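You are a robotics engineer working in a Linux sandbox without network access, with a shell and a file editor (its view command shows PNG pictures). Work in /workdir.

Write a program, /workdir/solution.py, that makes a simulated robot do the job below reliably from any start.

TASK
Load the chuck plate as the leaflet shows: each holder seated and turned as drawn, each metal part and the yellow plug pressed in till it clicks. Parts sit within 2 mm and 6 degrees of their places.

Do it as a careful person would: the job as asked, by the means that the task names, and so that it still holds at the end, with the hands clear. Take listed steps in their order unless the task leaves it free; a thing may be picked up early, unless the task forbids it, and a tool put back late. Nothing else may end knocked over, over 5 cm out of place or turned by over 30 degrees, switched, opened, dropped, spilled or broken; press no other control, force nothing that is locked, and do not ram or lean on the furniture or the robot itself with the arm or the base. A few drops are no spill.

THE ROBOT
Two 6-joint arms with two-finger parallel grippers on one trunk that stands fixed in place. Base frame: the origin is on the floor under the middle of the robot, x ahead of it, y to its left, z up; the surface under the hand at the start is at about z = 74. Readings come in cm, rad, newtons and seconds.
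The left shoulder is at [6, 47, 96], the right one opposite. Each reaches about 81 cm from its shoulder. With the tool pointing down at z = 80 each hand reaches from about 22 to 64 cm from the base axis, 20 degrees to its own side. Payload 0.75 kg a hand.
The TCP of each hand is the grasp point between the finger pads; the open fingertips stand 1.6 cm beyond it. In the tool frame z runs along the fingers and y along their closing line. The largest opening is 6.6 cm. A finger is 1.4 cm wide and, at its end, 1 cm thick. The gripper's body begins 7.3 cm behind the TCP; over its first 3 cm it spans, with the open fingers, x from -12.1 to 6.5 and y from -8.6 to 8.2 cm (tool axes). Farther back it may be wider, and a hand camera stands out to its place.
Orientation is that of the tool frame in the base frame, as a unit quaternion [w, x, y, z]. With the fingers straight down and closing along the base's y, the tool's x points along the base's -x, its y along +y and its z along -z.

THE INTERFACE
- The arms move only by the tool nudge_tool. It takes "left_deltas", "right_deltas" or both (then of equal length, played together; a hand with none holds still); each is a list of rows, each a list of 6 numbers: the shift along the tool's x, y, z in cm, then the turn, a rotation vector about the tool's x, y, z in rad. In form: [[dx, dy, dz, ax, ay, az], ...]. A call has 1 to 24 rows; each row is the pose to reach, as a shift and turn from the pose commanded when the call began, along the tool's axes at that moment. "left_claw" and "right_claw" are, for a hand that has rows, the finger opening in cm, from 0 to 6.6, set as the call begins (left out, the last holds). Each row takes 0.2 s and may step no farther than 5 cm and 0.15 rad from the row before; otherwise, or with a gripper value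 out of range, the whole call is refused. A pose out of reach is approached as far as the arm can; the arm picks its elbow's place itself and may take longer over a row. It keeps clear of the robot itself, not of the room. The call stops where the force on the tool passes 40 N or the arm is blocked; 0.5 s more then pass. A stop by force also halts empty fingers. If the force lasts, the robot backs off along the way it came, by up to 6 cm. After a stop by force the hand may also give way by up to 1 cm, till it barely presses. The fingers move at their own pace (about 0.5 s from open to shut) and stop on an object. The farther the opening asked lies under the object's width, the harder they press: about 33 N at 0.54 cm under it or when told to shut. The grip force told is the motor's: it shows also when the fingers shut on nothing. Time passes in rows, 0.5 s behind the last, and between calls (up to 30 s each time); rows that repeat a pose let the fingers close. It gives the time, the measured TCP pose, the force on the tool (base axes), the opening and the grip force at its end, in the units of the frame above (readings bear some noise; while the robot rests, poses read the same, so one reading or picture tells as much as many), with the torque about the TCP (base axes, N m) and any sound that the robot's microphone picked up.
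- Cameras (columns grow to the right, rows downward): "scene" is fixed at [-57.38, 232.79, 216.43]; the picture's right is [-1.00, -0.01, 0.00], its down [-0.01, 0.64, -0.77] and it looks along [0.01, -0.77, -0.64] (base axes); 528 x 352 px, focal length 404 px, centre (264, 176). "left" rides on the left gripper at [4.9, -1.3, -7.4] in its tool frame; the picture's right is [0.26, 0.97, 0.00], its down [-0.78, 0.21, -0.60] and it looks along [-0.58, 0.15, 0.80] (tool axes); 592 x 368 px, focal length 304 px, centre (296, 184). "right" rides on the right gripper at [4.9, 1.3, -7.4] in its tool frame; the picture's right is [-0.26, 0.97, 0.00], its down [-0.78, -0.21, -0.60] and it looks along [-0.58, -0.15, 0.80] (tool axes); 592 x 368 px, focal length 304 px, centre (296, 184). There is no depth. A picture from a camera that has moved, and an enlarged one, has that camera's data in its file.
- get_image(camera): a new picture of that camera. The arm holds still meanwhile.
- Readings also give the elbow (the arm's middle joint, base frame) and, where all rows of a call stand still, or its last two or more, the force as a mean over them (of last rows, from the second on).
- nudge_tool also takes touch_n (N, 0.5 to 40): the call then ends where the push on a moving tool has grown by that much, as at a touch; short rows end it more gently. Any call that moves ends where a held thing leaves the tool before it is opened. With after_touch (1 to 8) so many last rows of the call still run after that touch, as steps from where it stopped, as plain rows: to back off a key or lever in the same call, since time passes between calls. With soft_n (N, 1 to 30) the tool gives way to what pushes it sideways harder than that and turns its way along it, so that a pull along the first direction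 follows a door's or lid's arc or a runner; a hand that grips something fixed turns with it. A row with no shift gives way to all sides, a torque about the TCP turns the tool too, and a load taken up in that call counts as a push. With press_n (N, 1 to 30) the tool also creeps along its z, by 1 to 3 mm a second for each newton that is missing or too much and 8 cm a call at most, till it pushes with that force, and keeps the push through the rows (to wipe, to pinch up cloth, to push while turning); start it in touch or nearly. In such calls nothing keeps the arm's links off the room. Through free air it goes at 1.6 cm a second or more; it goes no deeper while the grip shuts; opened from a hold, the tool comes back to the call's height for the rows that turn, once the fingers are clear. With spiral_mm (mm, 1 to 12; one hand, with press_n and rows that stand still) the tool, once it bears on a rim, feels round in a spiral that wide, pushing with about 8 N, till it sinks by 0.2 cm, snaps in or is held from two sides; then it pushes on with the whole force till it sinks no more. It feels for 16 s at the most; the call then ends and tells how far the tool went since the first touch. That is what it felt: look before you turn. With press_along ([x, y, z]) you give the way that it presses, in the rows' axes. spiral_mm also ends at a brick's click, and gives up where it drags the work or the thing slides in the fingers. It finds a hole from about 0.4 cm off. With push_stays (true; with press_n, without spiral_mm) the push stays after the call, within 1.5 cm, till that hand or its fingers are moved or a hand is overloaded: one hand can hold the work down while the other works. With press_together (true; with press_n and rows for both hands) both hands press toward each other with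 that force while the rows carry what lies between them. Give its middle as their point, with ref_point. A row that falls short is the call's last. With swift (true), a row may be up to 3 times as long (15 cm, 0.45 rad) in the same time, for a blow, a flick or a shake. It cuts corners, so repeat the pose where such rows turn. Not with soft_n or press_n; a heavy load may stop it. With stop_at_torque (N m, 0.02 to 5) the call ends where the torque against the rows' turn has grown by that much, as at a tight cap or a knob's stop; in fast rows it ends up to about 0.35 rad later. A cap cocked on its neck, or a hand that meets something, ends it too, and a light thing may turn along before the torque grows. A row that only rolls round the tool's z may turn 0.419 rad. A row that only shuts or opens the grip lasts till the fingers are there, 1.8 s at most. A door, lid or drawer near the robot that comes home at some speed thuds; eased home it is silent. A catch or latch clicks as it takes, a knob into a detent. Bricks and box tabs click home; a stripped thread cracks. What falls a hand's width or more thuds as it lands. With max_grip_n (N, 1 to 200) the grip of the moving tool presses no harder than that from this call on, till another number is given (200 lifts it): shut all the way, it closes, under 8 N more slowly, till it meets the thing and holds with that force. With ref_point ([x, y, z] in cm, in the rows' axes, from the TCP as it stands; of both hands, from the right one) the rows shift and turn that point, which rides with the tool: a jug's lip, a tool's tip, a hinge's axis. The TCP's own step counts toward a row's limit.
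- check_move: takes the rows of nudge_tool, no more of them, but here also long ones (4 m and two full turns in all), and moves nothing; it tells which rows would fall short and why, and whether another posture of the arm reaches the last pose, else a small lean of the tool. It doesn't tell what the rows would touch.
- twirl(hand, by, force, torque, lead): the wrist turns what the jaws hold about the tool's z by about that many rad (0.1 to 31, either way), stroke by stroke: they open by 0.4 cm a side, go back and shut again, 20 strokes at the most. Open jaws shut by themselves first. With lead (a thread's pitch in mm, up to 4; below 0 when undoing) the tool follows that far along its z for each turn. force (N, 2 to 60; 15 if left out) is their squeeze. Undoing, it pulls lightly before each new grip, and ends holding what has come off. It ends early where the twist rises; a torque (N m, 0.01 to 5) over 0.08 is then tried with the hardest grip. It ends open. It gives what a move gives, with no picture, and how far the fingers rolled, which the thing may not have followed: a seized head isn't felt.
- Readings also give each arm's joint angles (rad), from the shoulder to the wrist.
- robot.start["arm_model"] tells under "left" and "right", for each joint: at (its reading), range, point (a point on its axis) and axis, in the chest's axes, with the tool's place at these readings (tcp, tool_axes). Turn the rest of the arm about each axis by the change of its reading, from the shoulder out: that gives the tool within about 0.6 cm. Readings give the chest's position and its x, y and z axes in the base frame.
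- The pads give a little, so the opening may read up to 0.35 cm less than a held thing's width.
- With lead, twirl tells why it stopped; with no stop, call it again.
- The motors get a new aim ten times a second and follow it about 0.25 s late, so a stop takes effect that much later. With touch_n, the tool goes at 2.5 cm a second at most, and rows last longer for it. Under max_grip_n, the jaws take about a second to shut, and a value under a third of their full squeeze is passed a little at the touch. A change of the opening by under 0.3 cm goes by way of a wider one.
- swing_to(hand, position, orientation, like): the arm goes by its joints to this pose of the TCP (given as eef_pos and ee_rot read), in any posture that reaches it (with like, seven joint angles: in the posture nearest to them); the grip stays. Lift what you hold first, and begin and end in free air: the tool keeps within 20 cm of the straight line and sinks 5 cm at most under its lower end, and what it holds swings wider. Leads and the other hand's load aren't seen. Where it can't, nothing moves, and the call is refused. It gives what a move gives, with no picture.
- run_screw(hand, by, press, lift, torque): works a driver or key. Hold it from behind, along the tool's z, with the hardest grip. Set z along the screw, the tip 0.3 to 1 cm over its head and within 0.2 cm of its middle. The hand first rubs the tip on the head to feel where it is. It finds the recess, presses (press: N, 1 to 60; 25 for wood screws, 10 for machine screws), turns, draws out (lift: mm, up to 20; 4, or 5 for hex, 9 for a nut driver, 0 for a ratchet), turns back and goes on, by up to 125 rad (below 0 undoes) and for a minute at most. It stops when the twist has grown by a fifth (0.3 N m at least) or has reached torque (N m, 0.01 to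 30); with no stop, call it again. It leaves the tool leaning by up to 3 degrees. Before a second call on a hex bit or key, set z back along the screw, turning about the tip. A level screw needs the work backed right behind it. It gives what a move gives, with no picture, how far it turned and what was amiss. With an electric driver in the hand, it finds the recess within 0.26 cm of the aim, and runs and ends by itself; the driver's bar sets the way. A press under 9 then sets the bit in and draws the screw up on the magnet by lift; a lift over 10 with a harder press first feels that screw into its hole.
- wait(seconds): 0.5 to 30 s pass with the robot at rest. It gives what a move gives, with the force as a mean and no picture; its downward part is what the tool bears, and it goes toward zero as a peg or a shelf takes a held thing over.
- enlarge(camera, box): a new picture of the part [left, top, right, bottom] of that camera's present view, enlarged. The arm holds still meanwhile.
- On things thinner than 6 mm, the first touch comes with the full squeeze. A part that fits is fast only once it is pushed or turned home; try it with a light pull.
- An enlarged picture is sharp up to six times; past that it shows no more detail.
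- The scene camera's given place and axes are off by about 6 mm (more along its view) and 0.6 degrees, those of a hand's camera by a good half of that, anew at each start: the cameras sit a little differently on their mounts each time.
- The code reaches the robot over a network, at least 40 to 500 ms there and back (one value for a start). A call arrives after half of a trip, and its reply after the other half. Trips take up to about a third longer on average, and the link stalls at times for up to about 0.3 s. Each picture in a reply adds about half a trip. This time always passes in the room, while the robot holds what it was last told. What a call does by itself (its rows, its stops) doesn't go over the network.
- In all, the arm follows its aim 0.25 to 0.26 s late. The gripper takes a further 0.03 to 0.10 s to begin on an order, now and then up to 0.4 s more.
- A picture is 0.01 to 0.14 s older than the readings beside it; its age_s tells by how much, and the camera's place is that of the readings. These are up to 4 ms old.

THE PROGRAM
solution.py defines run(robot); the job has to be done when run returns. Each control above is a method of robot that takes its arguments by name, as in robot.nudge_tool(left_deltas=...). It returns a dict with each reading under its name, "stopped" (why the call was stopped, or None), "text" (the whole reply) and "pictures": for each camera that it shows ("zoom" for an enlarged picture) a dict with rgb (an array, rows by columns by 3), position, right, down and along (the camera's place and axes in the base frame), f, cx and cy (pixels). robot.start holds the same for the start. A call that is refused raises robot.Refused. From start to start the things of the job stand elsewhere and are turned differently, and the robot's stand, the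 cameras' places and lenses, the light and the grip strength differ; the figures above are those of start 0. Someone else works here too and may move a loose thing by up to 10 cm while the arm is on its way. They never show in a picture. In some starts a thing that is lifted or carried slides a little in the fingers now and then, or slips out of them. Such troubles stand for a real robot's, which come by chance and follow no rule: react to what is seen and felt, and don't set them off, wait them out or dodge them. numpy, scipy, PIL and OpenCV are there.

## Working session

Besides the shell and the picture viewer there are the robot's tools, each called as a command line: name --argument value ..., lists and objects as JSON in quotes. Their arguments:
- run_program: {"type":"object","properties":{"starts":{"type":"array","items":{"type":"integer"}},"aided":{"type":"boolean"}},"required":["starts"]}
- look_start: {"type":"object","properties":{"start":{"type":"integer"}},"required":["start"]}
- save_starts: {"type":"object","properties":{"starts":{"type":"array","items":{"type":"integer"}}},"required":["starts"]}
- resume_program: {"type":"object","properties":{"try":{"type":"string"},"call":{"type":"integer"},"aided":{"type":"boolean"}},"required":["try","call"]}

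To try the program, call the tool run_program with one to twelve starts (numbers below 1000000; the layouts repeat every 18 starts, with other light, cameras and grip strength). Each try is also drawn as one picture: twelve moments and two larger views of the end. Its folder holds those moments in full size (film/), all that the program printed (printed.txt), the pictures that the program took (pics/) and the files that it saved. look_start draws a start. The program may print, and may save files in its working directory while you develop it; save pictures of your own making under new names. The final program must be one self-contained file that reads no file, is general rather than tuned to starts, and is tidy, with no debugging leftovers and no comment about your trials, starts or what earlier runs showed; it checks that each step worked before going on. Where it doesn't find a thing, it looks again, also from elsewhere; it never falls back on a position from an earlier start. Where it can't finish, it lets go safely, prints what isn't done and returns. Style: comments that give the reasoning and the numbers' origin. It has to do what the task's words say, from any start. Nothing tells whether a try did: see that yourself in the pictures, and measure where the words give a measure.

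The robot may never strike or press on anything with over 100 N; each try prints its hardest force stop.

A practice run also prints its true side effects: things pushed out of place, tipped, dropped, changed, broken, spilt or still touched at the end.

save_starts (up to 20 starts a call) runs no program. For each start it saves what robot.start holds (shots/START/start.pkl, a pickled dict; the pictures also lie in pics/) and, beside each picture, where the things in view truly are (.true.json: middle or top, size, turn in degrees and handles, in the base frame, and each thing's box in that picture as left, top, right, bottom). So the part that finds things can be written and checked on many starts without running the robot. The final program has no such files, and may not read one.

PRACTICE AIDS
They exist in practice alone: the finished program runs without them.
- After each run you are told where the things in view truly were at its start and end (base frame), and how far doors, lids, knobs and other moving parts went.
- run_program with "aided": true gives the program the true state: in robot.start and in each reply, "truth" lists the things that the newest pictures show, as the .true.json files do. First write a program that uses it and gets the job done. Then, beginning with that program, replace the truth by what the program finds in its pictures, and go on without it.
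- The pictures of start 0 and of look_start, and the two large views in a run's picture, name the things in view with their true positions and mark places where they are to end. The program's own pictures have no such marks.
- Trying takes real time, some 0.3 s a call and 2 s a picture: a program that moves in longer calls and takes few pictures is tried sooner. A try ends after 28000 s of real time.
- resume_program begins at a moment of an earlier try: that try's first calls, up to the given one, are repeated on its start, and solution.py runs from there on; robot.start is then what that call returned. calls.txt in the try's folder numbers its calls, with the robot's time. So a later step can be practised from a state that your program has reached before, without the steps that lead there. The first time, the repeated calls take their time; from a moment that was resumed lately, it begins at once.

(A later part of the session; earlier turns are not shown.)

```bash
cd /workdir && cat src/h_job.py
```

```text
# ----------------------------------------------------------------------------------------------
# The job.
# ----------------------------------------------------------------------------------------------

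class Goal:
    """A place that the leaflet shows filled, and all the poses in which a thing fills it."""

    def __init__(self, kind, chuck, quarter_turns=0):
        self.kind, self.chuck = kind, chuck
        seat = pose(CHUCKS[chuck], about(EZ, quarter_turns * np.pi / 2))
        if kind in SEATS:
            self.holder, self.pose = None, raised(seat, SEATS[kind])
        else:
            self.holder = next(goal for goal in HOLDER_GOALS if goal.chuck == chuck)
            self.pose = in_holder(kind, self.holder.pose)
        self.poses = self.pose @ pose(axes=yaws(360, 30 if kind is PLUG else 180))

    def holds(self, thing):
        """Whether the thing sits here.  A look is good to a millimetre and a degree or two."""
        shift, angle = difference(self.pose, thing.pose)
        if self.kind is PLUG:
            angle = np.arccos(min(thing.pose[2, 2], 1)) / 2
        return thing.kind is self.kind and shift < 0.25 and angle < 5 * DEG


# The leaflet's steps: the holders, with the one in chuck 2 across the others; the parts; the plug.
HOLDER_GOALS = [Goal(HOLDER, 1), Goal(HOLDER, 2, quarter_turns=1), Goal(HOLDER, 4)]
STEPS = [HOLDER_GOALS, [Goal(SLIT_BLOCK, 1), Goal(COMB, 2), Goal(PUNCH, 4)], [Goal(PLUG, 3)]]


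def mouth_of(kind, site):
    """How high over a site a thing enters its bore or slot; 0 if it is just set down there."""
    in_bore = site[2, 2] > 0.99 and norm((BORES - site[:3, 3])[:, :2]).min() < 0.3
    return in_bore * (kind.foot - SEATS[kind] if kind in SEATS else SLOT_RIM - SLOT_FLOOR)


def between_pads(kind, T, width):
    """A thing's pose in the tool's frame, once the pads have squared and centred it."""
    axis, _, low, high = max((face for face in kind.faces if face[1] == width),
                             key=lambda face: abs(T[1, :3] @ face[0]))
    axis = T[:3, :3] @ axis
    T = pose(PAD * EZ, turn(np.cross(axis, EY) * np.sign(axis[1]))) @ pose(-PAD * EZ) @ T
    return pose(-carry(T, (low + high) / 2) * EY) @ T


class Job:
    def __init__(self, robot):
        self.cell = Cell(robot)
        self.fitted = {}                            # for each goal reached, the thing in it
        self.banned = []                            # grasps that failed, each with its arm
        self.setbacks = collections.Counter()       # for each kind

    # -- knowing where things are --------------------------------------------------------------

    def missing(self):
        kinds = [thing.kind for thing in self.cell.things]
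        return [kind for kind in KINDS for _ in range(kind.count - kinds.count(kind))]

    def confirm(self, shots):
        """Strikes off each thing whose place the shots show plainly, but without it."""
        cell = self.cell
        for thing in cell.standing([cell.board, cell.leaflet]):
            before = thing.pose
            if cell.refit(thing, shots, doubt(0.15, 1), widenings=(9,)):
                if len(shots) == 1 and difference(before, thing.pose)[0] < 0.5:
                    thing.pose = before             # a glance is no better than what was known
            elif thing.seen > 25 and thing.found < 0.45 * thing.seen:
                print(cell.lose(thing, 'is no longer where it was'))
        self.fitted = {goal: thing for goal, thing in self.fitted.items()
                       if thing in cell.things and goal.holds(thing)}

    def search(self, shots, middle, reach):
        """Surveys the field within `reach` of `middle`, and looks there for all that is missing."""
        cell, spots = self.cell, grid(np.arange(*FIELD_X), np.arange(*FIELD_Y), [0])
        spots = spots[norm((spots - middle)[:, :2]) < reach]
        whole = reach > 50
        arms = np.repeat(cell.arms, 6) if whole else [cell.nearer_arm(middle)] * 4
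        cell.survey(spots[(spots % (4 if whole else 2) == 0).all(1)] + 2 * EZ, shots, arms)
        self.confirm(shots)
        search = Search(shots, cell.standing())
        if cell.leaflet is None:
            cell.leaflet = search.leaflet(leaflet_shape())
            search = Search(shots, cell.standing())
        found = search.things(self.missing(), spots)
        cell.things += found
        NOTE('found', [(b.kind.name, b.pose[:3, 3].round(1), round(b.pose[2, 2], 2)) for b in found])
        for thing in found:
            if thing.kind is SLIT_BLOCK:
                self.tell_ends(thing, shots)

    def tell_ends(self, block, shots):
        """The slit block's outline is the same upside down, so its slits have to be seen."""
        cell, close_ups = self.cell, []
        for _ in range(5):
            screens = screens_of(cell.standing([block]))
            upper, lower = sum(slit_marks(shot, block.pose, screens) for shot in shots + close_ups)
            NOTE('slits', upper * 1e4, lower * 1e4)
            # A fair view of the slits gives 0.0005 or more, and a plain half a twentieth of that.
            if max(upper, lower) > 2e-4 + 5 * min(upper, lower):
                break
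            cell.survey(slit_faces(block.pose)[:, :, ::6, ::8].reshape(-1, 3), close_ups,
                        [cell.nearer_arm(block.pose[:3, 3])], (18, 30), steepness=(25, 80))
        if lower > upper:
            block.pose = block.pose @ pose(axes=about(EX, np.pi))

    def take_stock(self, shots=()):
        """Finds what is missing: first round where a thing was lost, then all over, twice."""
        cell, shots = self.cell, list(shots)
        for reach in (15, 100, 100):
            if (self.missing() or cell.leaflet is None) and (reach > 50 or cell.lost_at is not None):
                self.search(shots, np.zeros(3) if reach > 50 else cell.lost_at, reach)
        cell.lost_at, cell.surveyed = None, True

    # -- taking and placing --------------------------------------------------------------------

    def sight(self, arm, thing):
        cell = self.cell
        shot = cell.look(arm)
        found = cell.refit(thing, [shot], doubt(0.15, 1))
        SAW('sight', shot, cell.standing())
        if not found:
            raise cell.lose(thing, 'is not where it was')
        return shot

    def withdraw(self, arm, width):
        """Takes all force off the arm, opens the hand and draws it back."""
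        arm.load = None
        arm.nudge(np.array([arm.posture] * 2), push=np.zeros(3))
        arm.nudge(arm.aim[None], 3, claw=opening_for(width), push=np.zeros(3))
        self.cell.glide(arm, drawn_back(arm.tool, BACK_OFF))

    def take(self, thing, leg):
        cell, arm, planned = self.cell, leg.arm, thing.pose
        cell.travel(cell.other(arm), PARKED)
        cell.travel(arm, arm.posture_for(drawn_back(planned @ leg.grasp, BACK_OFF)),
                    claw=opening_for(leg.width))
        self.confirm([self.sight(arm, thing)])
        shift, angle = difference(planned, thing.pose)
        if not cell.surveyed or shift > 0.8 or angle > 10 * DEG:
            raise Stuck(f'things have moved near the {thing.kind.name}')
        try:
            cell.glide(arm, drawn_back(thing.pose @ leg.grasp, 2.5))
            self.sight(arm, thing)
            for _ in range(2):
                cell.glide(arm, thing.pose @ leg.grasp)
                NOTE('tool err', step_between(pose(), inverse(thing.pose @ leg.grasp) @ arm.tool))
                if norm(step_between(thing.pose @ leg.grasp, arm.tool)[:3]) < 0.25:
                    break
            arm.nudge(arm.aim[None], 4, claw=0, push=np.zeros(3))
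            # The pads give by 0.35 cm at most, and a skew grasp reads wider.
            if not -0.45 < arm.opening - leg.width < 0.9:
                raise cell.lose(thing, 'was not gripped')
        except Stuck:
            self.banned.append((arm, planned @ leg.grasp))
            self.withdraw(arm, leg.width)
            raise
        arm.load, arm.gripped = thing, leg.width
        arm.held = inverse(arm.eye) @ between_pads(thing.kind, inverse(arm.tool) @ thing.pose, leg.width)

    def carry_to(self, arm, at, **options):
        self.cell.glide(arm, at @ inverse(arm.in_hand), **options)

    def line_up(self, arm, at):
        """Corrects by sight until the load's lower end is within a millimetre or so of its aim."""
        tip = pose(-arm.load.kind.foot * EZ * (at[2, 2] > 0.99))
        for _ in range(3):
            self.carry_to(arm, at)
            shot = self.cell.look(arm)
            error = step_between(at @ tip, arm.load.pose @ tip)
            NOTE('hover err', error, shot.saw_load)
            if norm(error[:2]) < 0.13 and abs(error[2]) < 0.4 and norm(error[3:]) < 2 * DEG:
                break
        SAW('hover', shot, [arm.load] + self.cell.standing())

    def sink(self, arm, site, mouth, most):
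        """Lowers the load in short steps, and pushes harder each time it sinks no more, up to
        `most` N or a click.  It is not pushed while it bears on the rim.
        """
        cell, clicks, push = self.cell, self.cell.clicks, 4
        height = (arm.tool @ arm.in_hand - site)[2, 3]
        while push <= most and not (cell.clicks > clicks and height < 0.25):
            self.carry_to(arm, raised(site, max(height - 0.6, 0)), push=-push * EZ, pace=0.25)
            before, height = height, (arm.tool @ arm.in_hand - site)[2, 3]
            NOTE('sink', push, step_between(site, arm.tool @ arm.in_hand))
            if height > before - 0.15:
                if height > mouth - 0.2:
                    break
                push += 4
        return cell.clicks > clicks

    def place(self, arm, site, in_it=False):
        """Puts the load on or into a site, and lets go."""
        cell, thing = self.cell, arm.load
        mouth = mouth_of(thing.kind, site)
        clicking = mouth > 0 and thing.kind is not HOLDER
        if not in_it:
            cell.travel(arm, arm.posture_for(raised(site, mouth + 2.8) @ inverse(arm.in_hand)))
            cell.look(arm)
        # The slot's bevels take up 2 mm.  Should the sight be off by more, aims beside it are tried.
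        for aside in 0 * EX, 0 * EX, EX, -EX, EY, -EY:
            if not in_it:
                self.line_up(arm, raised(site, mouth + 0.7) @ pose(0.15 * aside))
            # The catches take about 12 N.
            clicked = self.sink(arm, site @ pose(0.15 * aside), mouth, 28 if clicking else 8)
            shot, in_it = cell.look(arm), False
            SAW('in', shot, [arm.load] + cell.standing())
            height = (thing.pose - site)[2, 3]
            NOTE('placed', clicked, step_between(site, thing.pose))
            if height < (0.6 if mouth == 0 else 0.1 if clicking and not clicked else 0.3):
                break
            self.carry_to(arm, raised(thing.pose, max(mouth + 0.7 - height, 0.5)))
        else:
            raise Stuck(f'the {thing.kind.name} would not go into its place')
        self.withdraw(arm, arm.gripped)
        self.sight(arm, thing)
        NOTE('RESTS', step_between(site, thing.pose))

    def put_down(self, arm):
        """Gets rid of the load: on a free place if it can, else gently on whatever is below."""
        cell, thing = self.cell, arm.load
        legs = Plan(cell, thing, stopovers(thing.kind, cell.standing())[0], direct=True).legs
        try:
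            if legs:
                self.place(arm, legs[0].site)
        except Stuck as trouble:
            print(trouble)
        if arm.load:
            height = np.inf
            while arm.tool[2, 3] < height - 0.3:
                height = arm.tool[2, 3]
                cell.glide(arm, raised(arm.tool, -0.8), push=-3 * EZ)
            thing.pose = arm.tool @ arm.in_hand
            self.withdraw(arm, arm.gripped)
            self.sight(arm, thing)

    # -- the order of things -------------------------------------------------------------------

    def plan(self, thing, goals, direct=False):
        plan = Plan(self.cell, thing, np.vstack([goal.poses for goal in goals]), self.banned, direct)
        plan.goals = goals
        return plan

    def next_plan(self):
        """A plan for a thing of the leaflet's earliest step that can still be worked on; or None."""
        for step in STEPS:
            goals = [goal for goal in step if goal not in self.fitted and self.setbacks[goal.kind] < 9
                     and (goal.holder is None or goal.holder in self.fitted)]
            things = [thing for thing in self.cell.things if thing not in self.fitted.values()
                      and any(goal.kind is thing.kind for goal in goals)]
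            plans = {(thing, goal): self.plan(thing, [goal], direct=True)
                     for thing in things for goal in goals if goal.kind is thing.kind}
            if step is HOLDER_GOALS and plans:
                # The holders are alike, so they are dealt out as suits the arms best, and those
                # that are easy to get go first, which makes room for the others.
                deal = min((list(zip(things, order)) for order in itertools.permutations(goals)),
                           key=lambda pairs: sum(min(plans[pair].cost, 14) for pair in pairs))
                plan = min((plans[pair] for pair in deal), key=lambda plan: plan.cost)
                if plan.cost < 2.5 * LEG:
                    return plan
                things.sort(key=lambda thing: thing.pose[0, 3])
            elif plans:
                # Each part that is fitted stands in the way of the next, so the hardest goes first.
                things = [thing for thing, _ in sorted(plans, key=lambda pair: -plans[pair].cost)]
            for thing in things:
                plan = self.plan(thing, [goal for goal in goals if goal.kind is thing.kind])
                if plan.legs:
                    return plan

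    def carry_out(self, plan):
        """Does a plan's first leg.  What follows is planned anew from how the thing then lies."""
        cell, thing, leg = self.cell, plan.thing, plan.legs[0]
        arm, start = leg.arm, thing.pose
        self.take(thing, leg)
        shift, angle = difference(thing.pose, leg.site)
        in_it = leg.last and shift < mouth_of(thing.kind, leg.site) - 0.3 and angle < 8 * DEG
        try:
            if not in_it:
                cell.glide(arm, raised(arm.tool, LIFT))
                shot = cell.look(arm)
                SAW('lift', shot, [thing] + cell.standing())
                NOTE('in hand', shot.saw_load, arm.opening, step_between(inverse(leg.grasp), arm.in_hand))
            for last_try in (False, False, True):
                shift, angle = difference(inverse(leg.grasp), arm.in_hand)
                if shift > 0.5 or angle > 6 * DEG:
                    legs = self.plan(thing, plan.goals).legs
                    if not legs:
                        raise Stuck(f'the {thing.kind.name} sits too badly in the hand')
                    leg = legs[0]
                try:
                    self.place(arm, leg.site, in_it)
                    break
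                except Stuck as trouble:
                    if last_try or not arm.load:
                        raise
                    print(trouble)
                    in_it = False
        except Stuck:
            if arm.load:
                self.banned.append((arm, start @ plan.legs[0].grasp))
            raise
        self.fitted.update({goal: thing for goal in plan.goals if leg.last and goal.holds(thing)})

    def inspect(self):
        """Looks over the plate with both hands; tells whether all that was fitted still sits."""
        cell, shots, count = self.cell, [], len(self.fitted)
        if count:
            cell.survey(np.vstack([carry(thing.pose, thing.shape.points[::12])
                                   for thing in self.fitted.values()]), shots, cell.arms, (22, 34),
                        steepness=(35, 70))
            self.confirm(shots)
        return len(self.fitted) == count

    def work(self):
        cell = self.cell
        self.take_stock([cell.find_board()])
        CHECKPOINT(self)
        for _ in range(45):
            plan = None
            try:
                for arm in cell.arms:
                    if arm.load:
                        self.put_down(arm)
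                if not cell.surveyed:
                    self.take_stock()
                plan = self.next_plan()
                if plan:
                    PLANNED(plan)
                    self.carry_out(plan)
                    CHECKPOINT(self)
                elif self.inspect():
                    return
            except Stuck as trouble:
                print(trouble)
                NOTE('TROUBLE', trouble)
                self.setbacks[plan and plan.thing.kind] += 1

    def finish(self):
        """Lets go of any load, takes the hands out of the way and tells what is not done."""
        for arm in self.cell.arms:
            for action in (lambda: arm.load and self.put_down(arm), lambda: self.cell.travel(arm, PARKED)):
                try:
                    action()
                except Stuck as trouble:
                    print(trouble)
        undone = [f'the {goal.kind.name} at chuck {goal.chuck}' for step in STEPS for goal in step if goal not in self.fitted]
        print('Not done: ' + ', '.join(undone) if undone else 'The chuck plate is loaded.')


def run(robot):
    job = Job(robot)
    try:
        job.work()
    except Stuck as trouble:
        print(trouble)
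    job.finish()
```

```bash
cd /workdir && cat src/a_geom.py src/c_arm.py
```

```text
import collections
import itertools

import cv2
import numpy as np
from scipy.sparse.csgraph import dijkstra
from scipy.spatial import ConvexHull
from scipy.spatial.transform import Rotation

# ----------------------------------------------------------------------------------------------
# Poses.  A pose is a 4 x 4 matrix, or a stack of them; lengths are in cm and angles in rad.
# ----------------------------------------------------------------------------------------------

EX, EY, EZ = np.eye(3)
DEG = np.pi / 180


def norm(v):
    return np.linalg.norm(v, axis=-1)


def unit(v):
    return v / np.maximum(norm(v), 1e-9)[..., None]


def turn(vector):
    vector = np.array(vector, float)
    return Rotation.from_rotvec(vector.reshape(-1, 3)).as_matrix().reshape(vector.shape + (3,))


def about(axis, angle):
    """Rodrigues' formula, for one axis and any number of angles."""
    cross, angle = np.cross(np.eye(3), axis), np.asarray(angle)[..., None, None]
    return np.eye(3) + np.sin(angle) * cross + (1 - np.cos(angle)) * (cross @ cross)


def turn_of(matrix):
    return Rotation.from_matrix(matrix.reshape(-1, 3, 3)).as_rotvec().reshape(matrix.shape[:-1])


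def pose(place=(0, 0, 0), axes=np.eye(3)):
    T = np.zeros(np.broadcast_shapes(np.shape(place)[:-1], axes.shape[:-2]) + (4, 4))
    T[..., :3, :3], T[..., :3, 3], T[..., 3, 3] = axes, place, 1
    return T


def inverse(T):
    return np.linalg.inv(T)


def carry(T, points):
    """Points of a frame as they lie in the outer one: one set for each pose of a stack."""
    return points @ np.swapaxes(T[..., :3, :3], -1, -2) + (
        T[..., None, :3, 3] if np.ndim(points) > 1 else T[..., :3, 3])


def stepped(T, step):
    """T shifted by step[:3] and turned about its own origin by step[3:], in the outer axes."""
    return pose(T[..., :3, 3] + step[..., :3], turn(step[..., 3:]) @ T[..., :3, :3])


def step_between(A, B):
    """The step for which stepped(A, step) is B."""
    return np.concatenate([B[..., :3, 3] - A[..., :3, 3],
                           turn_of(B[..., :3, :3] @ np.swapaxes(A[..., :3, :3], -1, -2))], -1)


def raised(T, height):
    return pose(np.multiply.outer(height, EZ)) @ T


def drawn_back(T, length):
    """A tool's pose, drawn back along its fingers."""
    return T @ pose(np.multiply.outer(length, -EZ))


def doubt(shift, degrees, axes=np.eye(3)):
    """The covariance of a step, from its standard deviations along and about the given axes."""
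    scale = np.kron(np.eye(2), axes) * np.r_[np.broadcast_to(shift, 3),
                                             np.broadcast_to(degrees, 3) * DEG]
    return scale @ scale.T


# ----------------------------------------------------------------------------------------------
# The arms.  Link lengths and joint ranges are those of robot.start["arm_model"]; the third of
# its seven joints is fixed and left out.  The wrist is kept bent one way, so that each pose has
# one posture and no move passes the straight wrist, where the forearm would spin.
# ----------------------------------------------------------------------------------------------

UPPER_ARM, FOREARM, HAND = np.array([5.96, 0, 30.0]), 30.0, 19.97
JOINT_AXES = np.array([EZ, EY, EY, EZ, EY, EZ])
# The ranges less a margin for the commands' lead, with elbow and wrist never quite stretched.
JOINTS_LOW = np.array([-2.0, -1.6, 0.42, -2.4, 0.17, -2.95])
JOINTS_HIGH = np.array([2.0, 1.15, 2.7, 2.4, 2.08, 2.95])
OPEN = 6.6
BOARD_HEIGHT = 75.0         # the task's table height of 74, and the board's thickness


def links(q):
    """The frames of the six joints and of the tool, in the shoulder's frame."""
    frames, T = [], pose()
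    for k, reach in enumerate((0 * EZ, 0 * EZ, UPPER_ARM, 0 * EZ, FOREARM * EZ, 0 * EZ)):
        T = T @ pose(reach, about(JOINT_AXES[k], q[..., k]))
        frames.append(T)
    return frames + [T @ pose(HAND * EZ)]


def joints_for(T):
    """The joint angles that put the tool at T in the shoulder's frame; NaN beyond its reach."""
    wrist = T[..., :3, 3] - HAND * T[..., :3, 2]
    upper, kink = norm(UPPER_ARM), np.arctan2(UPPER_ARM[0], UPPER_ARM[2])
    bend = (norm(wrist) ** 2 - upper ** 2 - FOREARM ** 2) / (2 * upper * FOREARM)
    elbow = np.arccos(np.clip(bend, -1, 1))
    swing = np.arctan2(wrist[..., 1], wrist[..., 0])
    lean = (np.arctan2(norm(wrist[..., :2]), wrist[..., 2])
            - np.arctan2(FOREARM * np.sin(elbow), upper + FOREARM * np.cos(elbow)))
    M = about(EY, -lean - elbow) @ about(EZ, -swing) @ T[..., :3, :3]
    q = np.stack([swing, lean - kink, elbow + kink, np.arctan2(M[..., 1, 2], M[..., 0, 2]),
                  np.arccos(np.clip(M[..., 2, 2], -1, 1)),
                  np.arctan2(M[..., 2, 1], -M[..., 2, 0])], -1)
    return np.where(np.abs(bend)[..., None] <= 1, q, np.nan)


def jacobians(q):
    """How the elbow, the wrist and the pads move, in m for each rad of each joint."""
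    frames = links(q)
    axes = np.stack([T[..., :3, :3] @ axis for T, axis in zip(frames, JOINT_AXES)], -2)
    origins = np.stack([T[..., :3, 3] for T in frames[:6]], -2)
    return [np.cross(axes, T[..., None, :3, 3] - origins) * (np.arange(6) < joints)[:, None] / 100
            for T, joints in ((frames[2], 2), (frames[4], 3), (drawn_back(frames[6], -PAD), 6))]


def levers(q):
    """The lever, in units of 50 cm, with which the hand's weight bears on each joint."""
    _, wrist, pads = jacobians(q)
    return -(0.43 * wrist + 0.57 * pads)[..., 2] / 0.5


def moments(q, force):
    """The moments on the joints, in N m, of the arm's own weight and of a force at the pads.

    The arm weighs like 8 N at the elbow, 8 N at the wrist and 3.5 N at the pads.
    """
    elbow, wrist, pads = jacobians(q)
    return -(7.9 * elbow + 7.9 * wrist + 3.5 * pads)[..., 2], (pads @ force[..., None])[..., 0]


# Measured from how far the readings trail the commands.  The motors make up for only a part of
# the arm's own weight, and the shoulder's gear has so much friction under load that it cannot
# lift against more than STALL, though it holds and lowers much more.
STIFFNESS = np.array([260, 260, 230, 50, 42, 50])               # N m / rad
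UNBALANCED = np.array([0, 0.72, 0.53, 0.55, 0.3, 0])            # share of the own weight
FRICTION = np.array([0.15, 0.3, 0.3, 0.14, 0.18, 0.16]) * DEG
FRICTION_SHARE = np.array([0, 0.36, 0.1, 0.05, 0.05, 0])        # of the moment on the joint
STALL = 11.5                                                    # N m


def burden(q, weight):
    """The moment on the shoulder, as a share of what it can lift."""
    return sum(moments(q, -weight * EZ))[..., 1] / STALL


def trail(q, force, ways):
    """How far each joint trails its command; `ways` tells, from -1 to 1, which way it moves."""
    own, outer = moments(q, force)
    band = FRICTION + FRICTION_SHARE * np.abs(own + outer) / STIFFNESS
    return ways * band - (UNBALANCED * own + outer) / STIFFNESS


# The gripper in the tool's frame, as the task gives it and as the other hand's camera shows it.
# A finger's y counts from its pad.
FINGER = [np.vstack([box((-0.4, 0.7), (0, 0.3), (1.65, 1.65)), box((-0.8, 0.9), (0, 1), (0.6, 0.6)),
                     box((-2.1, 1.7), (0.4, 2.5), (-3, -3))]),
          np.vstack([box((-2.1, 1.7), (0.4, 2.5), (-3, -3)), box(2.8, (0.6, 2.6), (-4.4, -4.4)),
                     box(2.2, (0.6, 2.6), (-7.3, -7.3))])]
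PALM = [box(3.0, 8.6, (-10.0, -7.3)), box((-12.1, -4), 2.8, (-14.0, -9.0)),
        box((3, 6.5), 2.6, (-9.6, -6.9)), box((-4.5, 3), 3.5, (-22.0, -10.0))]
FINGER_SOLIDS, PALM_SOLIDS = Solids(FINGER), Solids(PALM)
FOREARM_SOLIDS = Solids([box(3.5, 4.0, (-3.0, FOREARM + 3))])
FINGER_SKIN, PALM_SKIN = skin(FINGER, 1.0), skin(PALM, 2.0)
FOREARM_SKIN = skin(FOREARM_SOLIDS.corners, 5.0)


def finger_frames(opening):
    """The second finger is the first one's mirror image."""
    return [np.diag([1.0, side, 1, 1]) @ pose(EY * opening / 2) for side in (1, -1)]


def read_pose(reply, side):
    w, x, y, z = reply[side + '_ee_rot']
    return pose(reply[side + '_eef_pos'], Rotation.from_quat([x, y, z, w]).as_matrix())


def camera_pose(picture):
    axes = np.c_[picture['right'], picture['down'], picture['along']]
    return pose(picture['position'], Rotation.from_matrix(axes).as_matrix())


class Arm:
    """One arm, and what has been learnt about where its readings are wrong.

    The tool truly lies millimetres and degrees from where it is read.  Each picture of the board
    tells where the camera truly is, and a Kalman filter puts that down to five causes, six
    numbers each: the shoulder's place against the board, an offset of each joint, its sag under
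    the hand's weight, its play (which is forgotten as the joint moves on), and the camera's seat.
    """

    SHOULDER, OFFSET, SAG, PLAY, SEAT = (slice(6 * k, 6 * k + 6) for k in range(5))
    PLAY_SIZE = 0.15 * DEG

    def __init__(self, robot, side):
        start = robot.start
        self.robot, self.side = robot, side
        self.shoulder = pose(np.add(start['chest position'], start['arm_model'][side]['point'][1]))
        self.seat = inverse(read_pose(start, side)) @ camera_pose(start['pictures'][side])
        self.guess = pose(-BOARD_HEIGHT * EZ)       # of the base frame's pose in the board's
        self.load, self.held = None, None           # the thing held, and its pose before the camera
        self.taught = False
        self.strength = 0.96                        # the burden that it is trusted to lift
        self.errors = np.zeros(30)
        # The task gives the errors' sizes: 2 to 6 degrees at the tool, 3.5 mm and 0.35 degrees at
        # the camera's seat.  Shoulder and elbow move the tool by millimetres, so they err less.
        self.spread = np.diag(np.r_[2, 2, 0.3, np.array([0.15, 0.15, 3, 1, 1, 1, 2, 2, 3]) * DEG,
                                    np.array([0, 1, 1, 3, 3, 0]) * DEG + 1e-4, [self.PLAY_SIZE] * 6,
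                                    [0.3] * 3, [0.3 * DEG] * 3] ** 2)
        self.q = None
        self.note(start)
        self.rebase()

    def note(self, reply):
        self.opening = reply[self.side + '_gripper_width']
        self.force = self.guess[:3, :3] @ reply[self.side + '_contact_force']
        q = joints_for(inverse(self.shoulder) @ read_pose(reply, self.side))
        if self.q is not None:
            self.forget_play(np.exp(-np.abs(q - self.q) / 0.3))
        self.q = q

    def rebase(self):
        """At the start and after a stop, the command is known only to lie near the reading."""
        self.wanted, self.push, self.command_doubt = self.q, np.zeros(3), 25.0
        self.command = links(self.q + 0.5 * trail(self.q, -self.weight * EZ, 0))[6]

    @property
    def weight(self):
        return self.load.kind.weight if self.load else 0.0

    def forget_play(self, kept):
        keep = np.ones(30)
        keep[self.PLAY] = kept
        self.errors = keep * self.errors
        self.spread = np.outer(keep, keep) * self.spread + np.diag(1 - keep ** 2) * self.PLAY_SIZE ** 2

    def mount(self, errors=None):
        """The shoulder's frame in the board's."""
        errors = self.errors if errors is None else errors
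        return stepped(self.guess @ self.shoulder, errors[..., self.SHOULDER])

    @property
    def base(self):
        return self.mount() @ inverse(self.shoulder)

    def joint_errors(self, q, errors):
        return errors[..., self.OFFSET] + errors[..., self.PLAY] + errors[..., self.SAG] * levers(q)

    @property
    def posture(self):
        """The true joint angles.  All planning is done in these."""
        return self.q + self.joint_errors(self.q, self.errors)

    @property
    def aim(self):
        """The posture that the arm was last told to take."""
        return self.wanted + self.joint_errors(self.wanted, self.errors)

    @property
    def tool(self):
        return self.tool_at(self.posture)

    @property
    def eye(self):
        """The camera's pose in the tool's frame."""
        return stepped(self.seat, self.errors[self.SEAT])

    @property
    def in_hand(self):
        return self.eye @ self.held

    def tool_at(self, posture):
        return self.mount() @ links(posture)[6]

    def posture_for(self, T):
        return joints_for(inverse(self.mount()) @ T)

    def leeway(self, postures):
        """How far, in rad, each posture is from the nearest limit; below 0 beyond it or out of reach."""
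        read = postures - self.errors[self.OFFSET]
        return np.nan_to_num(np.minimum(read - JOINTS_LOW, JOINTS_HIGH - read).min(-1), nan=-1)

    def camera_model(self):
        """The camera's pose, and how it changes with each of the errors."""
        errors = self.errors + np.vstack([np.zeros(30), 1e-4 * np.eye(30)])
        cameras = (self.mount(errors) @ links(self.q + self.joint_errors(self.q, errors))[6]
                   @ stepped(self.seat, errors[:, self.SEAT]))
        return cameras[0], step_between(cameras[0], cameras[1:]).T / 1e-4

    def camera(self):
        """Where the camera is expected, and the covariance of that."""
        camera, slope = self.camera_model()
        return camera, slope @ self.spread @ slope.T

    def learn(self, camera, covariance):
        before, self.taught = self.errors, True
        for _ in range(3):                  # degrees of error are too much for one linear step
            expected, slope = self.camera_model()
            gain = self.spread @ slope.T @ inverse(slope @ self.spread @ slope.T + covariance)
            self.errors = before + gain @ (step_between(expected, camera)
                                           + slope @ (self.errors - before))
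        self.spread = self.spread - gain @ slope @ self.spread
        self.spread = (self.spread + self.spread.T) / 2

    def fingers(self):
        return [(FINGER_SOLIDS, self.tool @ frame) for frame in finger_frames(self.opening)]

    def parts(self, posture=None):
        """The solids of the hand and the forearm, each with its pose."""
        frames = [self.mount() @ T for T in links(self.posture if posture is None else posture)]
        return [(PALM_SOLIDS, frames[6]), (FOREARM_SOLIDS, frames[2])] + [
            (FINGER_SOLIDS, frames[6] @ frame) for frame in finger_frames(self.opening)]

    def skin(self, postures, opening):
        """Points on the fingers, and on the rest of the arm, for each of the postures."""
        frames = [self.mount() @ T for T in links(postures)]
        fingers = np.vstack([carry(frame, FINGER_SKIN) for frame in finger_frames(opening)])
        return carry(frames[6], fingers), np.concatenate(
            [carry(frames[6], PALM_SKIN), carry(frames[2], FOREARM_SKIN)], -2)

    def nudge(self, postures, rest=0, claw=None, push=None):
        """Passes through the postures, one a row, and stands for `rest` rows at the end.

        Each command leads its joint by the sag and the friction to be expected, and by what it
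        takes to exert `push` (in N; given, even as zero, whenever the hand may touch something).
        Rows count from the last command, so that is kept track of; and after a free move, what
        the joints trail by beyond expectation corrects it.
        """
        wanted = postures - self.joint_errors(postures, self.errors)
        ways = [np.zeros(6)]
        for step in np.diff(np.vstack([self.q, wanted]), axis=0):
            ways.append(np.clip(ways[-1] + step / (0.08 * DEG), -1, 1))
        # The push changes gradually over the rows.
        before, self.push = self.push, np.zeros(3) if push is None else push
        pushes = np.linspace(before, self.push, len(wanted) + 1)[1:]
        force = -self.weight * EZ - pushes @ self.mount()[:3, :3]
        trails = trail(wanted, force, np.array(ways[1:]))
        rows = step_between(pose(), inverse(self.command) @ links(wanted + trails)[6])
        # A change of the lead can make the first step longer than a row may be.
        first = int(max(norm(rows[0, :3]) / 4.5, norm(rows[0, 3:]) / 0.14)) + 1
        rows = np.vstack([np.outer(np.arange(1, first) / first, rows[0]), rows, *rows[[-1] * rest]])
        order = {self.side + '_deltas': rows[:24].round(5).tolist()}
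        if claw is not None:
            order[self.side + '_claw'] = float(claw)
        reply = self.robot.nudge_tool(**order)
        self.note(reply)
        self.wanted, self.command = wanted[-1], self.command @ stepped(pose(), rows[:24][-1])
        MOVED(self, wanted, ways[-1], force, push, reply)
        surprise = step_between(self.command, links(self.q + trails[-1])[6])
        if reply['stopped']:
            self.rebase()
        elif push is None and norm(surprise[:3]) < 1.5 + self.command_doubt / 10:
            gain = self.command_doubt / (self.command_doubt + 1)
            self.command, self.command_doubt = stepped(self.command, gain * surprise), gain + 0.15
        elif push is None:                  # one large surprise may be a touch, but not a series
            self.command_doubt += 15
        return reply
```

```bash
cd /workdir && cat src/f_cell.py
```

```text
# ----------------------------------------------------------------------------------------------
# The cell: what stands where, moves that keep clear of it, and pictures tied to the board.
# ----------------------------------------------------------------------------------------------

# In the base frame: the trunk; and what is kept out of until it has been looked at, namely the
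# layer in which the tallest thing could stand and the back of the table, where leaflets stand.
TRUNK = Solids([box((-20, 17), 62, (0, 97))])
UNSEEN_LAYER = Solids([box(200, 200, (70, BOARD_HEIGHT + 11))])
UNSEEN_BACK = Solids([box((64, 200), 200, (70, BOARD_HEIGHT + 27))])
# In the board's frame: the part of the table that is searched, and the rest, which stays unseen.
FIELD_X, FIELD_Y = (-12, 37), (-50, 42)
UNSEEN_SIDE = Solids([box(200, (-200, FIELD_Y[0] - 2), (-5, 8)),
                      box((20, 200), (-200, FIELD_Y[0] - 2), (-5, 27))])
PARKED = np.array([0, -0.35, 1.85, 0, 1.6, 0])     # the hand high and close to its own shoulder
# With a load and a straighter elbow than this, the joints' friction reads as 40 N and stops it.
LEAST_BEND = 0.58


class Stuck(Exception):
    """A step could not be done as planned."""


class Stopped(Stuck):
    """A move ended before its last row."""


def shoulder_spared(path):
    """The path with the pads in much the same places, but a shoulder that never rises."""
    def pads(q):
        return drawn_back(links(q)[6], -PAD)[:, :3, 3] / 100

    places, path = pads(path), path.copy()
    path[:, 1] = np.maximum.accumulate(path[:, 1])
    for _ in range(4):
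        slopes = jacobians(path)[2] * (np.arange(6) != 1)[:, None]
        damped = inverse(slopes.swapaxes(1, 2) @ slopes + 0.05 ** 2 * np.eye(3))
        path += (slopes @ damped @ (places - pads(path))[..., None])[..., 0]
    return path[path[:, 2] > min(LEAST_BEND, path[1, 2] - 0.01, path[0, 2] - 0.03)]


def eased(count):
    return (1 - np.cos(np.arange(1, count + 1) * np.pi / count)) / 2


class Cell:
    def __init__(self, robot):
        self.robot = robot
        self.arms = [Arm(robot, side) for side in ('left', 'right')]
        self.board = Body(board_shape(), pose())
        self.leaflet = None
        self.things = []
        self.surveyed = False
        self.lost_at = None                         # where a missing thing is to be sought first
        self.clicks = 0

    def other(self, arm):
        return self.arms[arm is self.arms[0]]

    def carrier(self, thing):
        return next((arm for arm in self.arms if arm.load is thing), None)

    def lose(self, thing, why):
        """Strikes a thing off the list, so that it will be sought anew."""
        self.things.remove(thing)
        self.lost_at, self.surveyed = thing.pose[:3, 3], False
        return Stuck(f'the {thing.kind.name} {why}')

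    def listen(self, reply):
        self.clicks += 'snap' in reply['text'] or 'click' in reply['text']
        return reply

    def standing(self, but=()):
        """The bodies on the table."""
        held = [arm.load for arm in self.arms]
        return [body for body in [self.board, self.leaflet] + self.things
                if body is not None and body not in but and body not in held]

    def obstacles(self, arm, but=(), with_other_arm=True):
        found = [(TABLE, pose()), (TRUNK, arm.base)] + screens_of(self.standing(but))
        found += [(UNSEEN_SIDE, pose()) if self.surveyed else (UNSEEN_LAYER, arm.base)]
        found += [(UNSEEN_BACK, arm.base)] * (self.leaflet is None)
        other = self.other(arm)
        if with_other_arm:
            found += other.parts()
            if other.load:
                found.append((other.load.shape.solids, other.tool @ other.in_hand))
        return found

    def room(self, arm, postures):
        """How clear the arm and its load are of everything, in each of the postures."""
        points = list(arm.skin(postures, arm.opening))
        if arm.load:
            points.append(carry(arm.tool_at(postures) @ arm.in_hand, arm.load.kind.skin))
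        return gaps(np.concatenate(points, -2), self.obstacles(arm))

    # -- moving --------------------------------------------------------------------------------

    def follow(self, arm, path, pace, rest=0, **options):
        """Runs along a dense path of postures, by `pace` cm a row at most; each call eases in and out.

        Near full stretch the force reading makes much of the joints' friction, so that shoulder
        and elbow have to go slowly there, or the robot would stop.
        """
        tools = arm.tool_at(path)
        steps, turns = step_between(tools[:-1], tools[1:]), np.abs(np.diff(path, axis=0))
        rows = np.max([norm(steps[:, :3]), 30 * norm(steps[:, 3:]), 20 * turns.max(1),
                       42 * turns[:, 1:3].max(1) / path[1:, 2]], 0) / pace
        # With little torque to spare, the shoulder rises by about 0.1 rad a second at most.
        rows = np.maximum(rows, -75 * np.diff(path[:, 1]) * (burden(path[1:], arm.weight) > 0.88))
        rows = np.r_[0, np.cumsum(rows + 1e-6)]
        calls = int(rows[-1] / (13 - rest)) + 1
        for call in range(calls):
            # Easing makes the middle rows pi/2 times as long as the mean.
            at = (call + eased(int(np.pi / 2 * rows[-1] / calls) + 2)) * rows[-1] / calls
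            postures = np.column_stack([np.interp(at, rows, angles) for angles in path.T])
            reply = self.listen(arm.nudge(postures, rest * (call == calls - 1), **options))
            if arm.load and arm.opening < 0.5:
                thing, arm.load = arm.load, None
                thing.pose = arm.tool @ arm.in_hand
                raise self.lose(thing, 'slipped out of the fingers')
            sagging = options.get('push') is None and (arm.tool_at(arm.aim) - arm.tool)[2, 3] > 3
            if sagging and burden(arm.posture, arm.weight) > 0.92:
                arm.strength = max(arm.strength - 0.02, 0.9)
            if sagging or reply['stopped']:
                raise Stopped(f'the {arm.side} arm: {reply["stopped"] or "it did not rise"}')

    def waypoints(self, arm, start, goal):
        """The start, the goal, and postures through which a way between them may lead."""
        # Leaning back at the shoulder lifts the hand at any reach; the wrist keeps its aim.
        lifts = np.outer([0.12, 0.25, 0.4, 0.6], [0, -1, 0, 0, 1, 0])
        points = [start + lifts, goal + lifts]
        # A load that is too much for the shoulder is raised by the elbow or by a roll of the
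        # forearm, and then folded in under or beside the forearm till the shoulder can take it.
        if burden(start, arm.weight) > arm.strength:
            folds = start + grid([0], [0], [-0.3, -0.15, 0, 0.2, 0.4], [-1.4, -0.7, 0, 0.7, 1.4],
                                 [0, 0.5, 1, 2], [0])
            points += [folds, folds - [0, 0.35, 0, 0, 0, 0]]
        low, high = arm.errors[arm.OFFSET] + [JOINTS_LOW, JOINTS_HIGH]
        low[2] = LEAST_BEND
        points = np.clip(np.vstack(points), np.min([low, start, goal], 0), np.max([high, start, goal], 0))
        return np.vstack([start, goal, np.unique(points, axis=0)])

    def route(self, arm, goal):
        """The legs of the shortest way that is clear and asks no more of the shoulder than it can
        give.  Each leg is tested only once it is part of the best way so far.
        """
        nodes = self.waypoints(arm, arm.posture, goal)
        ends, rooms = arm.tool_at(nodes[:2])[:, :3, 3], self.room(arm, nodes[:2])

        def squeeze(postures):
            # In flight the arm may be 2 cm off its way; near the ends it is slow and true.
            away = norm(arm.tool_at(postures)[:, None, :3, 3] - ends)
            needed = np.minimum(2.5, (rooms - 0.3 * np.abs(rooms) + 0.2 * away).min(1) - 0.1)
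            short = (needed - self.room(arm, postures)).clip(0)
            return np.where(short < 0.3 + 0.6 * needed.clip(0), 15 * short, np.inf)

        def overload(postures):
            excess = (burden(postures, arm.weight) - arm.strength).clip(0)
            return np.where(excess < 0.04, 200 * excess, np.inf)

        def leg(a, b):
            return np.linspace(nodes[a], nodes[b], 2 + int(12 * lengths[a, b]))

        steps = nodes - nodes[:, None]
        lengths, rising = norm(steps * [3, 3, 2.5, 1, 1, 0.8]), steps[..., 1] < -0.01
        tight, heavy = squeeze(nodes), overload(nodes)
        costs = 1 + lengths + np.maximum.outer(tight, tight) + np.where(rising, np.maximum.outer(heavy, heavy), 0)
        tested = set()
        while len(tested) < 500:
            (_, cost, *_), before = dijkstra(costs, indices=0, return_predecessors=True)
            if np.isinf(cost):
                break
            way = [(before[1], 1)]
            while way[0][0] != 0:
                way.insert(0, (before[way[0][0]], way[0][0]))
            if tested.issuperset(way):
                NOTE('route', arm.side, cost, len(way), len(tested), 'burden', burden(nodes[:2], arm.weight))
                return [leg(a, b) for a, b in way]
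            for a, b in set(way) - tested:
                costs[a, b] = (1 + lengths[a, b] + squeeze(leg(a, b)).max()
                               + (overload(leg(a, b)).max() if rising[a, b] else 0))
                tested.add((a, b))
        raise Stuck(f'no clear way for the {arm.side} arm')

    def travel(self, arm, goal, **options):
        """Goes to a posture; after a stop it tries again more slowly."""
        if np.isnan(goal).any():
            raise Stuck(f'out of the {arm.side} arm\'s reach')
        for pace in (3.0 if arm.load else 4.0, 1.5, 0.8):
            if np.abs(goal - arm.posture).max() < 0.03 and not options:
                return
            try:
                for leg in self.route(arm, goal):
                    self.follow(arm, leg, pace, **options)
                return
            except Stopped as stop:
                NOTE('STOPPED', stop)
                trouble = stop
        raise trouble

    def glide(self, arm, *targets, pace=0.8, **options):
        """Moves the tool along straight lines.  In touch, they go on from where the last one aimed."""
        start = arm.posture if options.get('push') is None else arm.aim
        corners = [arm.tool_at(start), *targets]
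        tools = np.vstack([stepped(a, np.outer(np.linspace(0, 1, 12), step_between(a, b)))
                           for a, b in zip(corners, corners[1:])])
        path = arm.posture_for(tools)
        if np.isnan(path).any() or np.abs(np.diff(path, axis=0)).max() > 0.5:
            raise Stuck(f'out of the {arm.side} arm\'s reach')
        if options.get('push') is None and burden(start, arm.weight) > arm.strength:
            path = shoulder_spared(path)
        self.follow(arm, path, pace, **options)

    # -- looking -------------------------------------------------------------------------------

    def shoot(self, arm):
        picture = self.listen(self.robot.get_image(camera=arm.side))['pictures'][arm.side]
        return Shot(arm, picture, self.other(arm))

    def enlarge(self, arm, shot, points):
        """Adds an enlargement that holds the points, unless it would gain little."""
        whole = shot.pictures[0]
        pixels = np.clip(whole.project(carry(inverse(shot.pose), points)), 0, whole.size)
        share = max((np.ptp(pixels, axis=0) + 16) / whole.size)
        if share < 0.75:
            size = whole.size * max(share, 1 / 5)
            corner = np.clip((pixels.min(0) + pixels.max(0) - size) / 2, 0, whole.size - size)
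            reply = self.robot.enlarge(camera=arm.side, box=np.r_[corner, corner + size].round().tolist())
            shot.pictures.append(Picture(reply['pictures']['zoom']))

    def board_merit(self, shot, count=160):
        """A function that rates poses of the board in the shot, from edges that show at present."""
        shape = self.board.shape
        some = shot.edges(self.board, screens_of(self.standing([self.board])))
        if len(some) < 30:
            return None
        some = RANDOM.choice(some, count, p=shape.lengths[some] / shape.lengths[some].sum())
        return lambda poses, tolerance: shot.evidence(
            shot.edge_map(tolerance), carry(poses, shape.points[some]),
            shape.tangents[some] @ np.swapaxes(poses[:, :3, :3], 1, 2), np.zeros((1, 3))).mean((1, 2))

    def register(self, arm, shot, least=25):
        """Finds where the camera truly was, from the board's edges, and teaches that to the arm."""
        expected, prior = shot.pose, shot.covariance
        screens = screens_of(self.standing([self.board]))
        for widening in (0, 2, 12):
            shot.pose = expected
            merit = self.board_merit(shot) if widening else True
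            if merit is None:
                break
            if widening:
                shot.pose = home_in(lambda cameras, tolerance: merit(expected @ inverse(cameras), tolerance),
                                    expected, widening * prior)
            elif np.trace(prior[3:, 3:]) > (0.8 * DEG) ** 2:
                continue                            # too unsure for the fit's reach of 5 pixels
            fit([shot], [self.board], {shot: prior * (1 + widening)}, screens)
            NOTE('reg', arm.side, widening, self.board.found / self.board.seen, self.board.seen, step_between(expected, shot.pose))
            if self.board.found > max(0.6 * self.board.seen, least):
                # The shapes' own small errors set a floor under what one picture can tell.
                arm.learn(shot.pose, shot.measured + doubt(0.03, 0.06))
                shot.covariance = shot.covariance + doubt(0.01, 0.02)
                if not self.other(arm).taught:
                    self.other(arm).guess = arm.base
                return True
        shot.pose, shot.covariance = expected, prior
        return False

    def refit(self, body, shots, spread, widenings=(4, 25)):
        """Draws a body onto its edges near where it was last seen; tells whether they are there.

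        Where the fit is right, 0.7 to 1 of the edges in sight are found.
        """
        before, others, best = body.pose, self.standing([body]), (0.6, None)
        for widening in (0, *widenings):
            if widening:
                merit = Search(shots, others).merit(body.shape, before)
                body.pose = home_in(merit, before, widening * spread)
            fit(shots, [body], {body: spread * max(widening, 1)}, screens_of(others))
            NOTE('refit', body.kind.name, widening, body.found / body.seen, body.seen, step_between(before, body.pose))
            # A wider search has to do clearly better, since it has more chances of a false match.
            share = body.found / body.seen - 0.05 * bool(widening)
            if share > best[0] and body.found > (12 if widening else 6):
                best = share, body.pose
            if best[0] > 0.75:
                break
        body.pose = before if best[1] is None else best[1]
        return best[1] is not None

    def find_load(self, arm, shot):
        """Finds anew how the load sits in the hand."""
        load, pads = arm.load, drawn_back(shot.pose @ inverse(arm.eye), -PAD)
        # Between flat pads a thing can slide and swivel, but hardly move in any other way.
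        spread = doubt([0.2, 0.1, 0.2], [0.8, 2.5, 0.8], pads[:3, :3])
        swivels = pads @ pose(axes=about(EY, np.arange(-90, 91, 6) * DEG)) @ inverse(pads)
        load.pose = shot.pose @ arm.held
        if not self.refit(load, [shot], spread):
            search, guesses = Search([shot], self.standing()), swivels @ load.pose
            load.pose = max(guesses, key=lambda T: search.merit(load.shape, T)(T[None], 5)[0])
            if not self.refit(load, [shot], spread):
                return False
        arm.held = inverse(shot.pose) @ load.pose
        return True

    def look(self, arm, focus=None):
        """A shot whose camera is tied to the board."""
        shot = self.shoot(arm)
        if focus is not None:
            self.enlarge(arm, shot, focus)
        if arm.load:
            shot.saw_load = self.find_load(arm, shot)
            shot.fingers.append((arm.load.shape.solids, arm.held))
            shot.maps = {}
        self.register(arm, shot)
        if arm.load:
            arm.load.pose = shot.pose @ arm.held
        return shot

    def viewpoint(self, arm, points, distances, earlier, steepness=(45, 88)):
        """A clear posture from which the camera sees most of the points, and from another side
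        than the earlier shots did; or None.
        """
        count, lens = 6000, Picture(self.robot.start['pictures'][arm.side])
        aims = points[RANDOM.integers(len(points), size=count)] / 2 + points.mean(0) / 2
        sights = about(EZ, RANDOM.uniform(-np.pi, np.pi, count)) @ about(
            EY, np.pi / 2 + RANDOM.uniform(*steepness, count) * DEG)
        # The aim lies in the upper half of the picture, which the fingers leave free.
        axes = (sights @ about(EZ, RANDOM.uniform(-np.pi, np.pi, count))
                @ about(EX, -RANDOM.uniform(5, 22, count) * DEG))
        cameras = pose(aims - sights[:, :, 2] * RANDOM.uniform(*distances, (count, 1)), axes)
        postures = arm.posture_for(cameras @ inverse(arm.eye))
        usable = (arm.leeway(postures) > 0.1) & (postures[:, 2] > 0.65)
        cameras, postures = cameras[usable], postures[usable]

        seen = carry(inverse(cameras), points)
        fingers = [(FINGER_SOLIDS, inverse(arm.eye) @ T) for T in finger_frames(arm.opening)]
        worth = (lens.holds(lens.project(seen), 15) & (seen[..., 2] > 5)
                 & (first_met(np.zeros(3), seen.reshape(-1, 3), fingers, 0.3) >= 1).reshape(seen.shape[:2]))
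        worth = worth * np.minimum(1, np.mean(distances) / norm(seen)) ** 2
        screens = screens_of(self.standing())
        for shot in earlier:
            eye = shot.pose[:3, 3]
            saw = shot.covers(points, screens, 15) & (norm(points - eye) < 1.3 * max(distances))
            likeness = (unit(cameras[:, None, :3, 3] - points) * unit(eye - points)).sum(-1)
            worth = worth * np.where(saw, 0.6 * np.minimum(np.arccos(likeness.clip(-1, 1)), 1), 1)
        thrift = 1 / (1 + 0.08 * norm(postures - arm.posture))
        screens += self.other(arm).parts()
        best = 0, None
        for k in np.argsort(-worth.sum(1) * thrift)[:400]:
            if worth[k].sum() * thrift[k] <= 1.03 * best[0]:
                break
            merit = thrift[k] * worth[k] @ (first_met(cameras[k, :3, 3], points, screens) >= 1)
            if merit > best[0] and self.room(arm, postures[k]) > 2.5:
                best = merit, postures[k]
        return best[1]

    # -- the first looks -----------------------------------------------------------------------

    def find_board(self):
        """Looks down on the table from several places until the board has been found."""
        shape = self.board.shape
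        for arm, y in zip(self.arms * 3, (10, -10, 25, -25, 0, -40)):
            self.travel(self.other(arm), PARKED)
            tool = pose([27, y, 110 - BOARD_HEIGHT], about(EY, np.pi + 5 * DEG))
            self.travel(arm, arm.posture_for(tool))
            shot, base = self.shoot(arm), arm.guess
            # The board is tried at every cm and every 3 degrees; the tolerance of 5 pixels takes
            # up these steps and the camera's tilt.
            some = shape.showing(np.array([-3.0, 0, 45]))
            some = RANDOM.choice(some, 200, p=shape.lengths[some] / shape.lengths[some].sum())
            shifts = np.array(list(itertools.product(np.arange(25, 56.0), np.arange(-35, 36.0), [0])))
            guesses = []
            for axes in about(EZ, np.arange(0, 360, 3) * DEG):
                merits = shot.evidence(shot.edge_map(5), shape.points[some] @ axes.T,
                                       shape.tangents[some] @ axes.T, shifts).mean(0)
                guesses.append((merits.max(), pose(shifts[merits.argmax()], axes)))
            for _, guess in sorted(guesses, key=lambda pair: -pair[0])[:4]:
                arm.guess = inverse(guess) @ base
                shot.pose, shot.covariance = arm.camera()
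                shot.others = []
                if self.register(arm, shot, least=150):
                    return shot
            arm.guess = base
        raise Stuck('the board with the chuck plate was not found')

    def survey(self, points, shots, arms, distances=(28, 42), **options):
        """Adds a shot for each of the arms listed, each to show most that is new of the points."""
        for arm in arms:
            self.travel(self.other(arm), PARKED)
            posture = self.viewpoint(arm, points, distances, shots, **options)
            if posture is not None:
                self.travel(arm, posture)
                shots.append(self.look(arm, points))

    def nearer_arm(self, place):
        return min(self.arms, key=lambda arm: norm(arm.mount()[:3, 3] - place))
```

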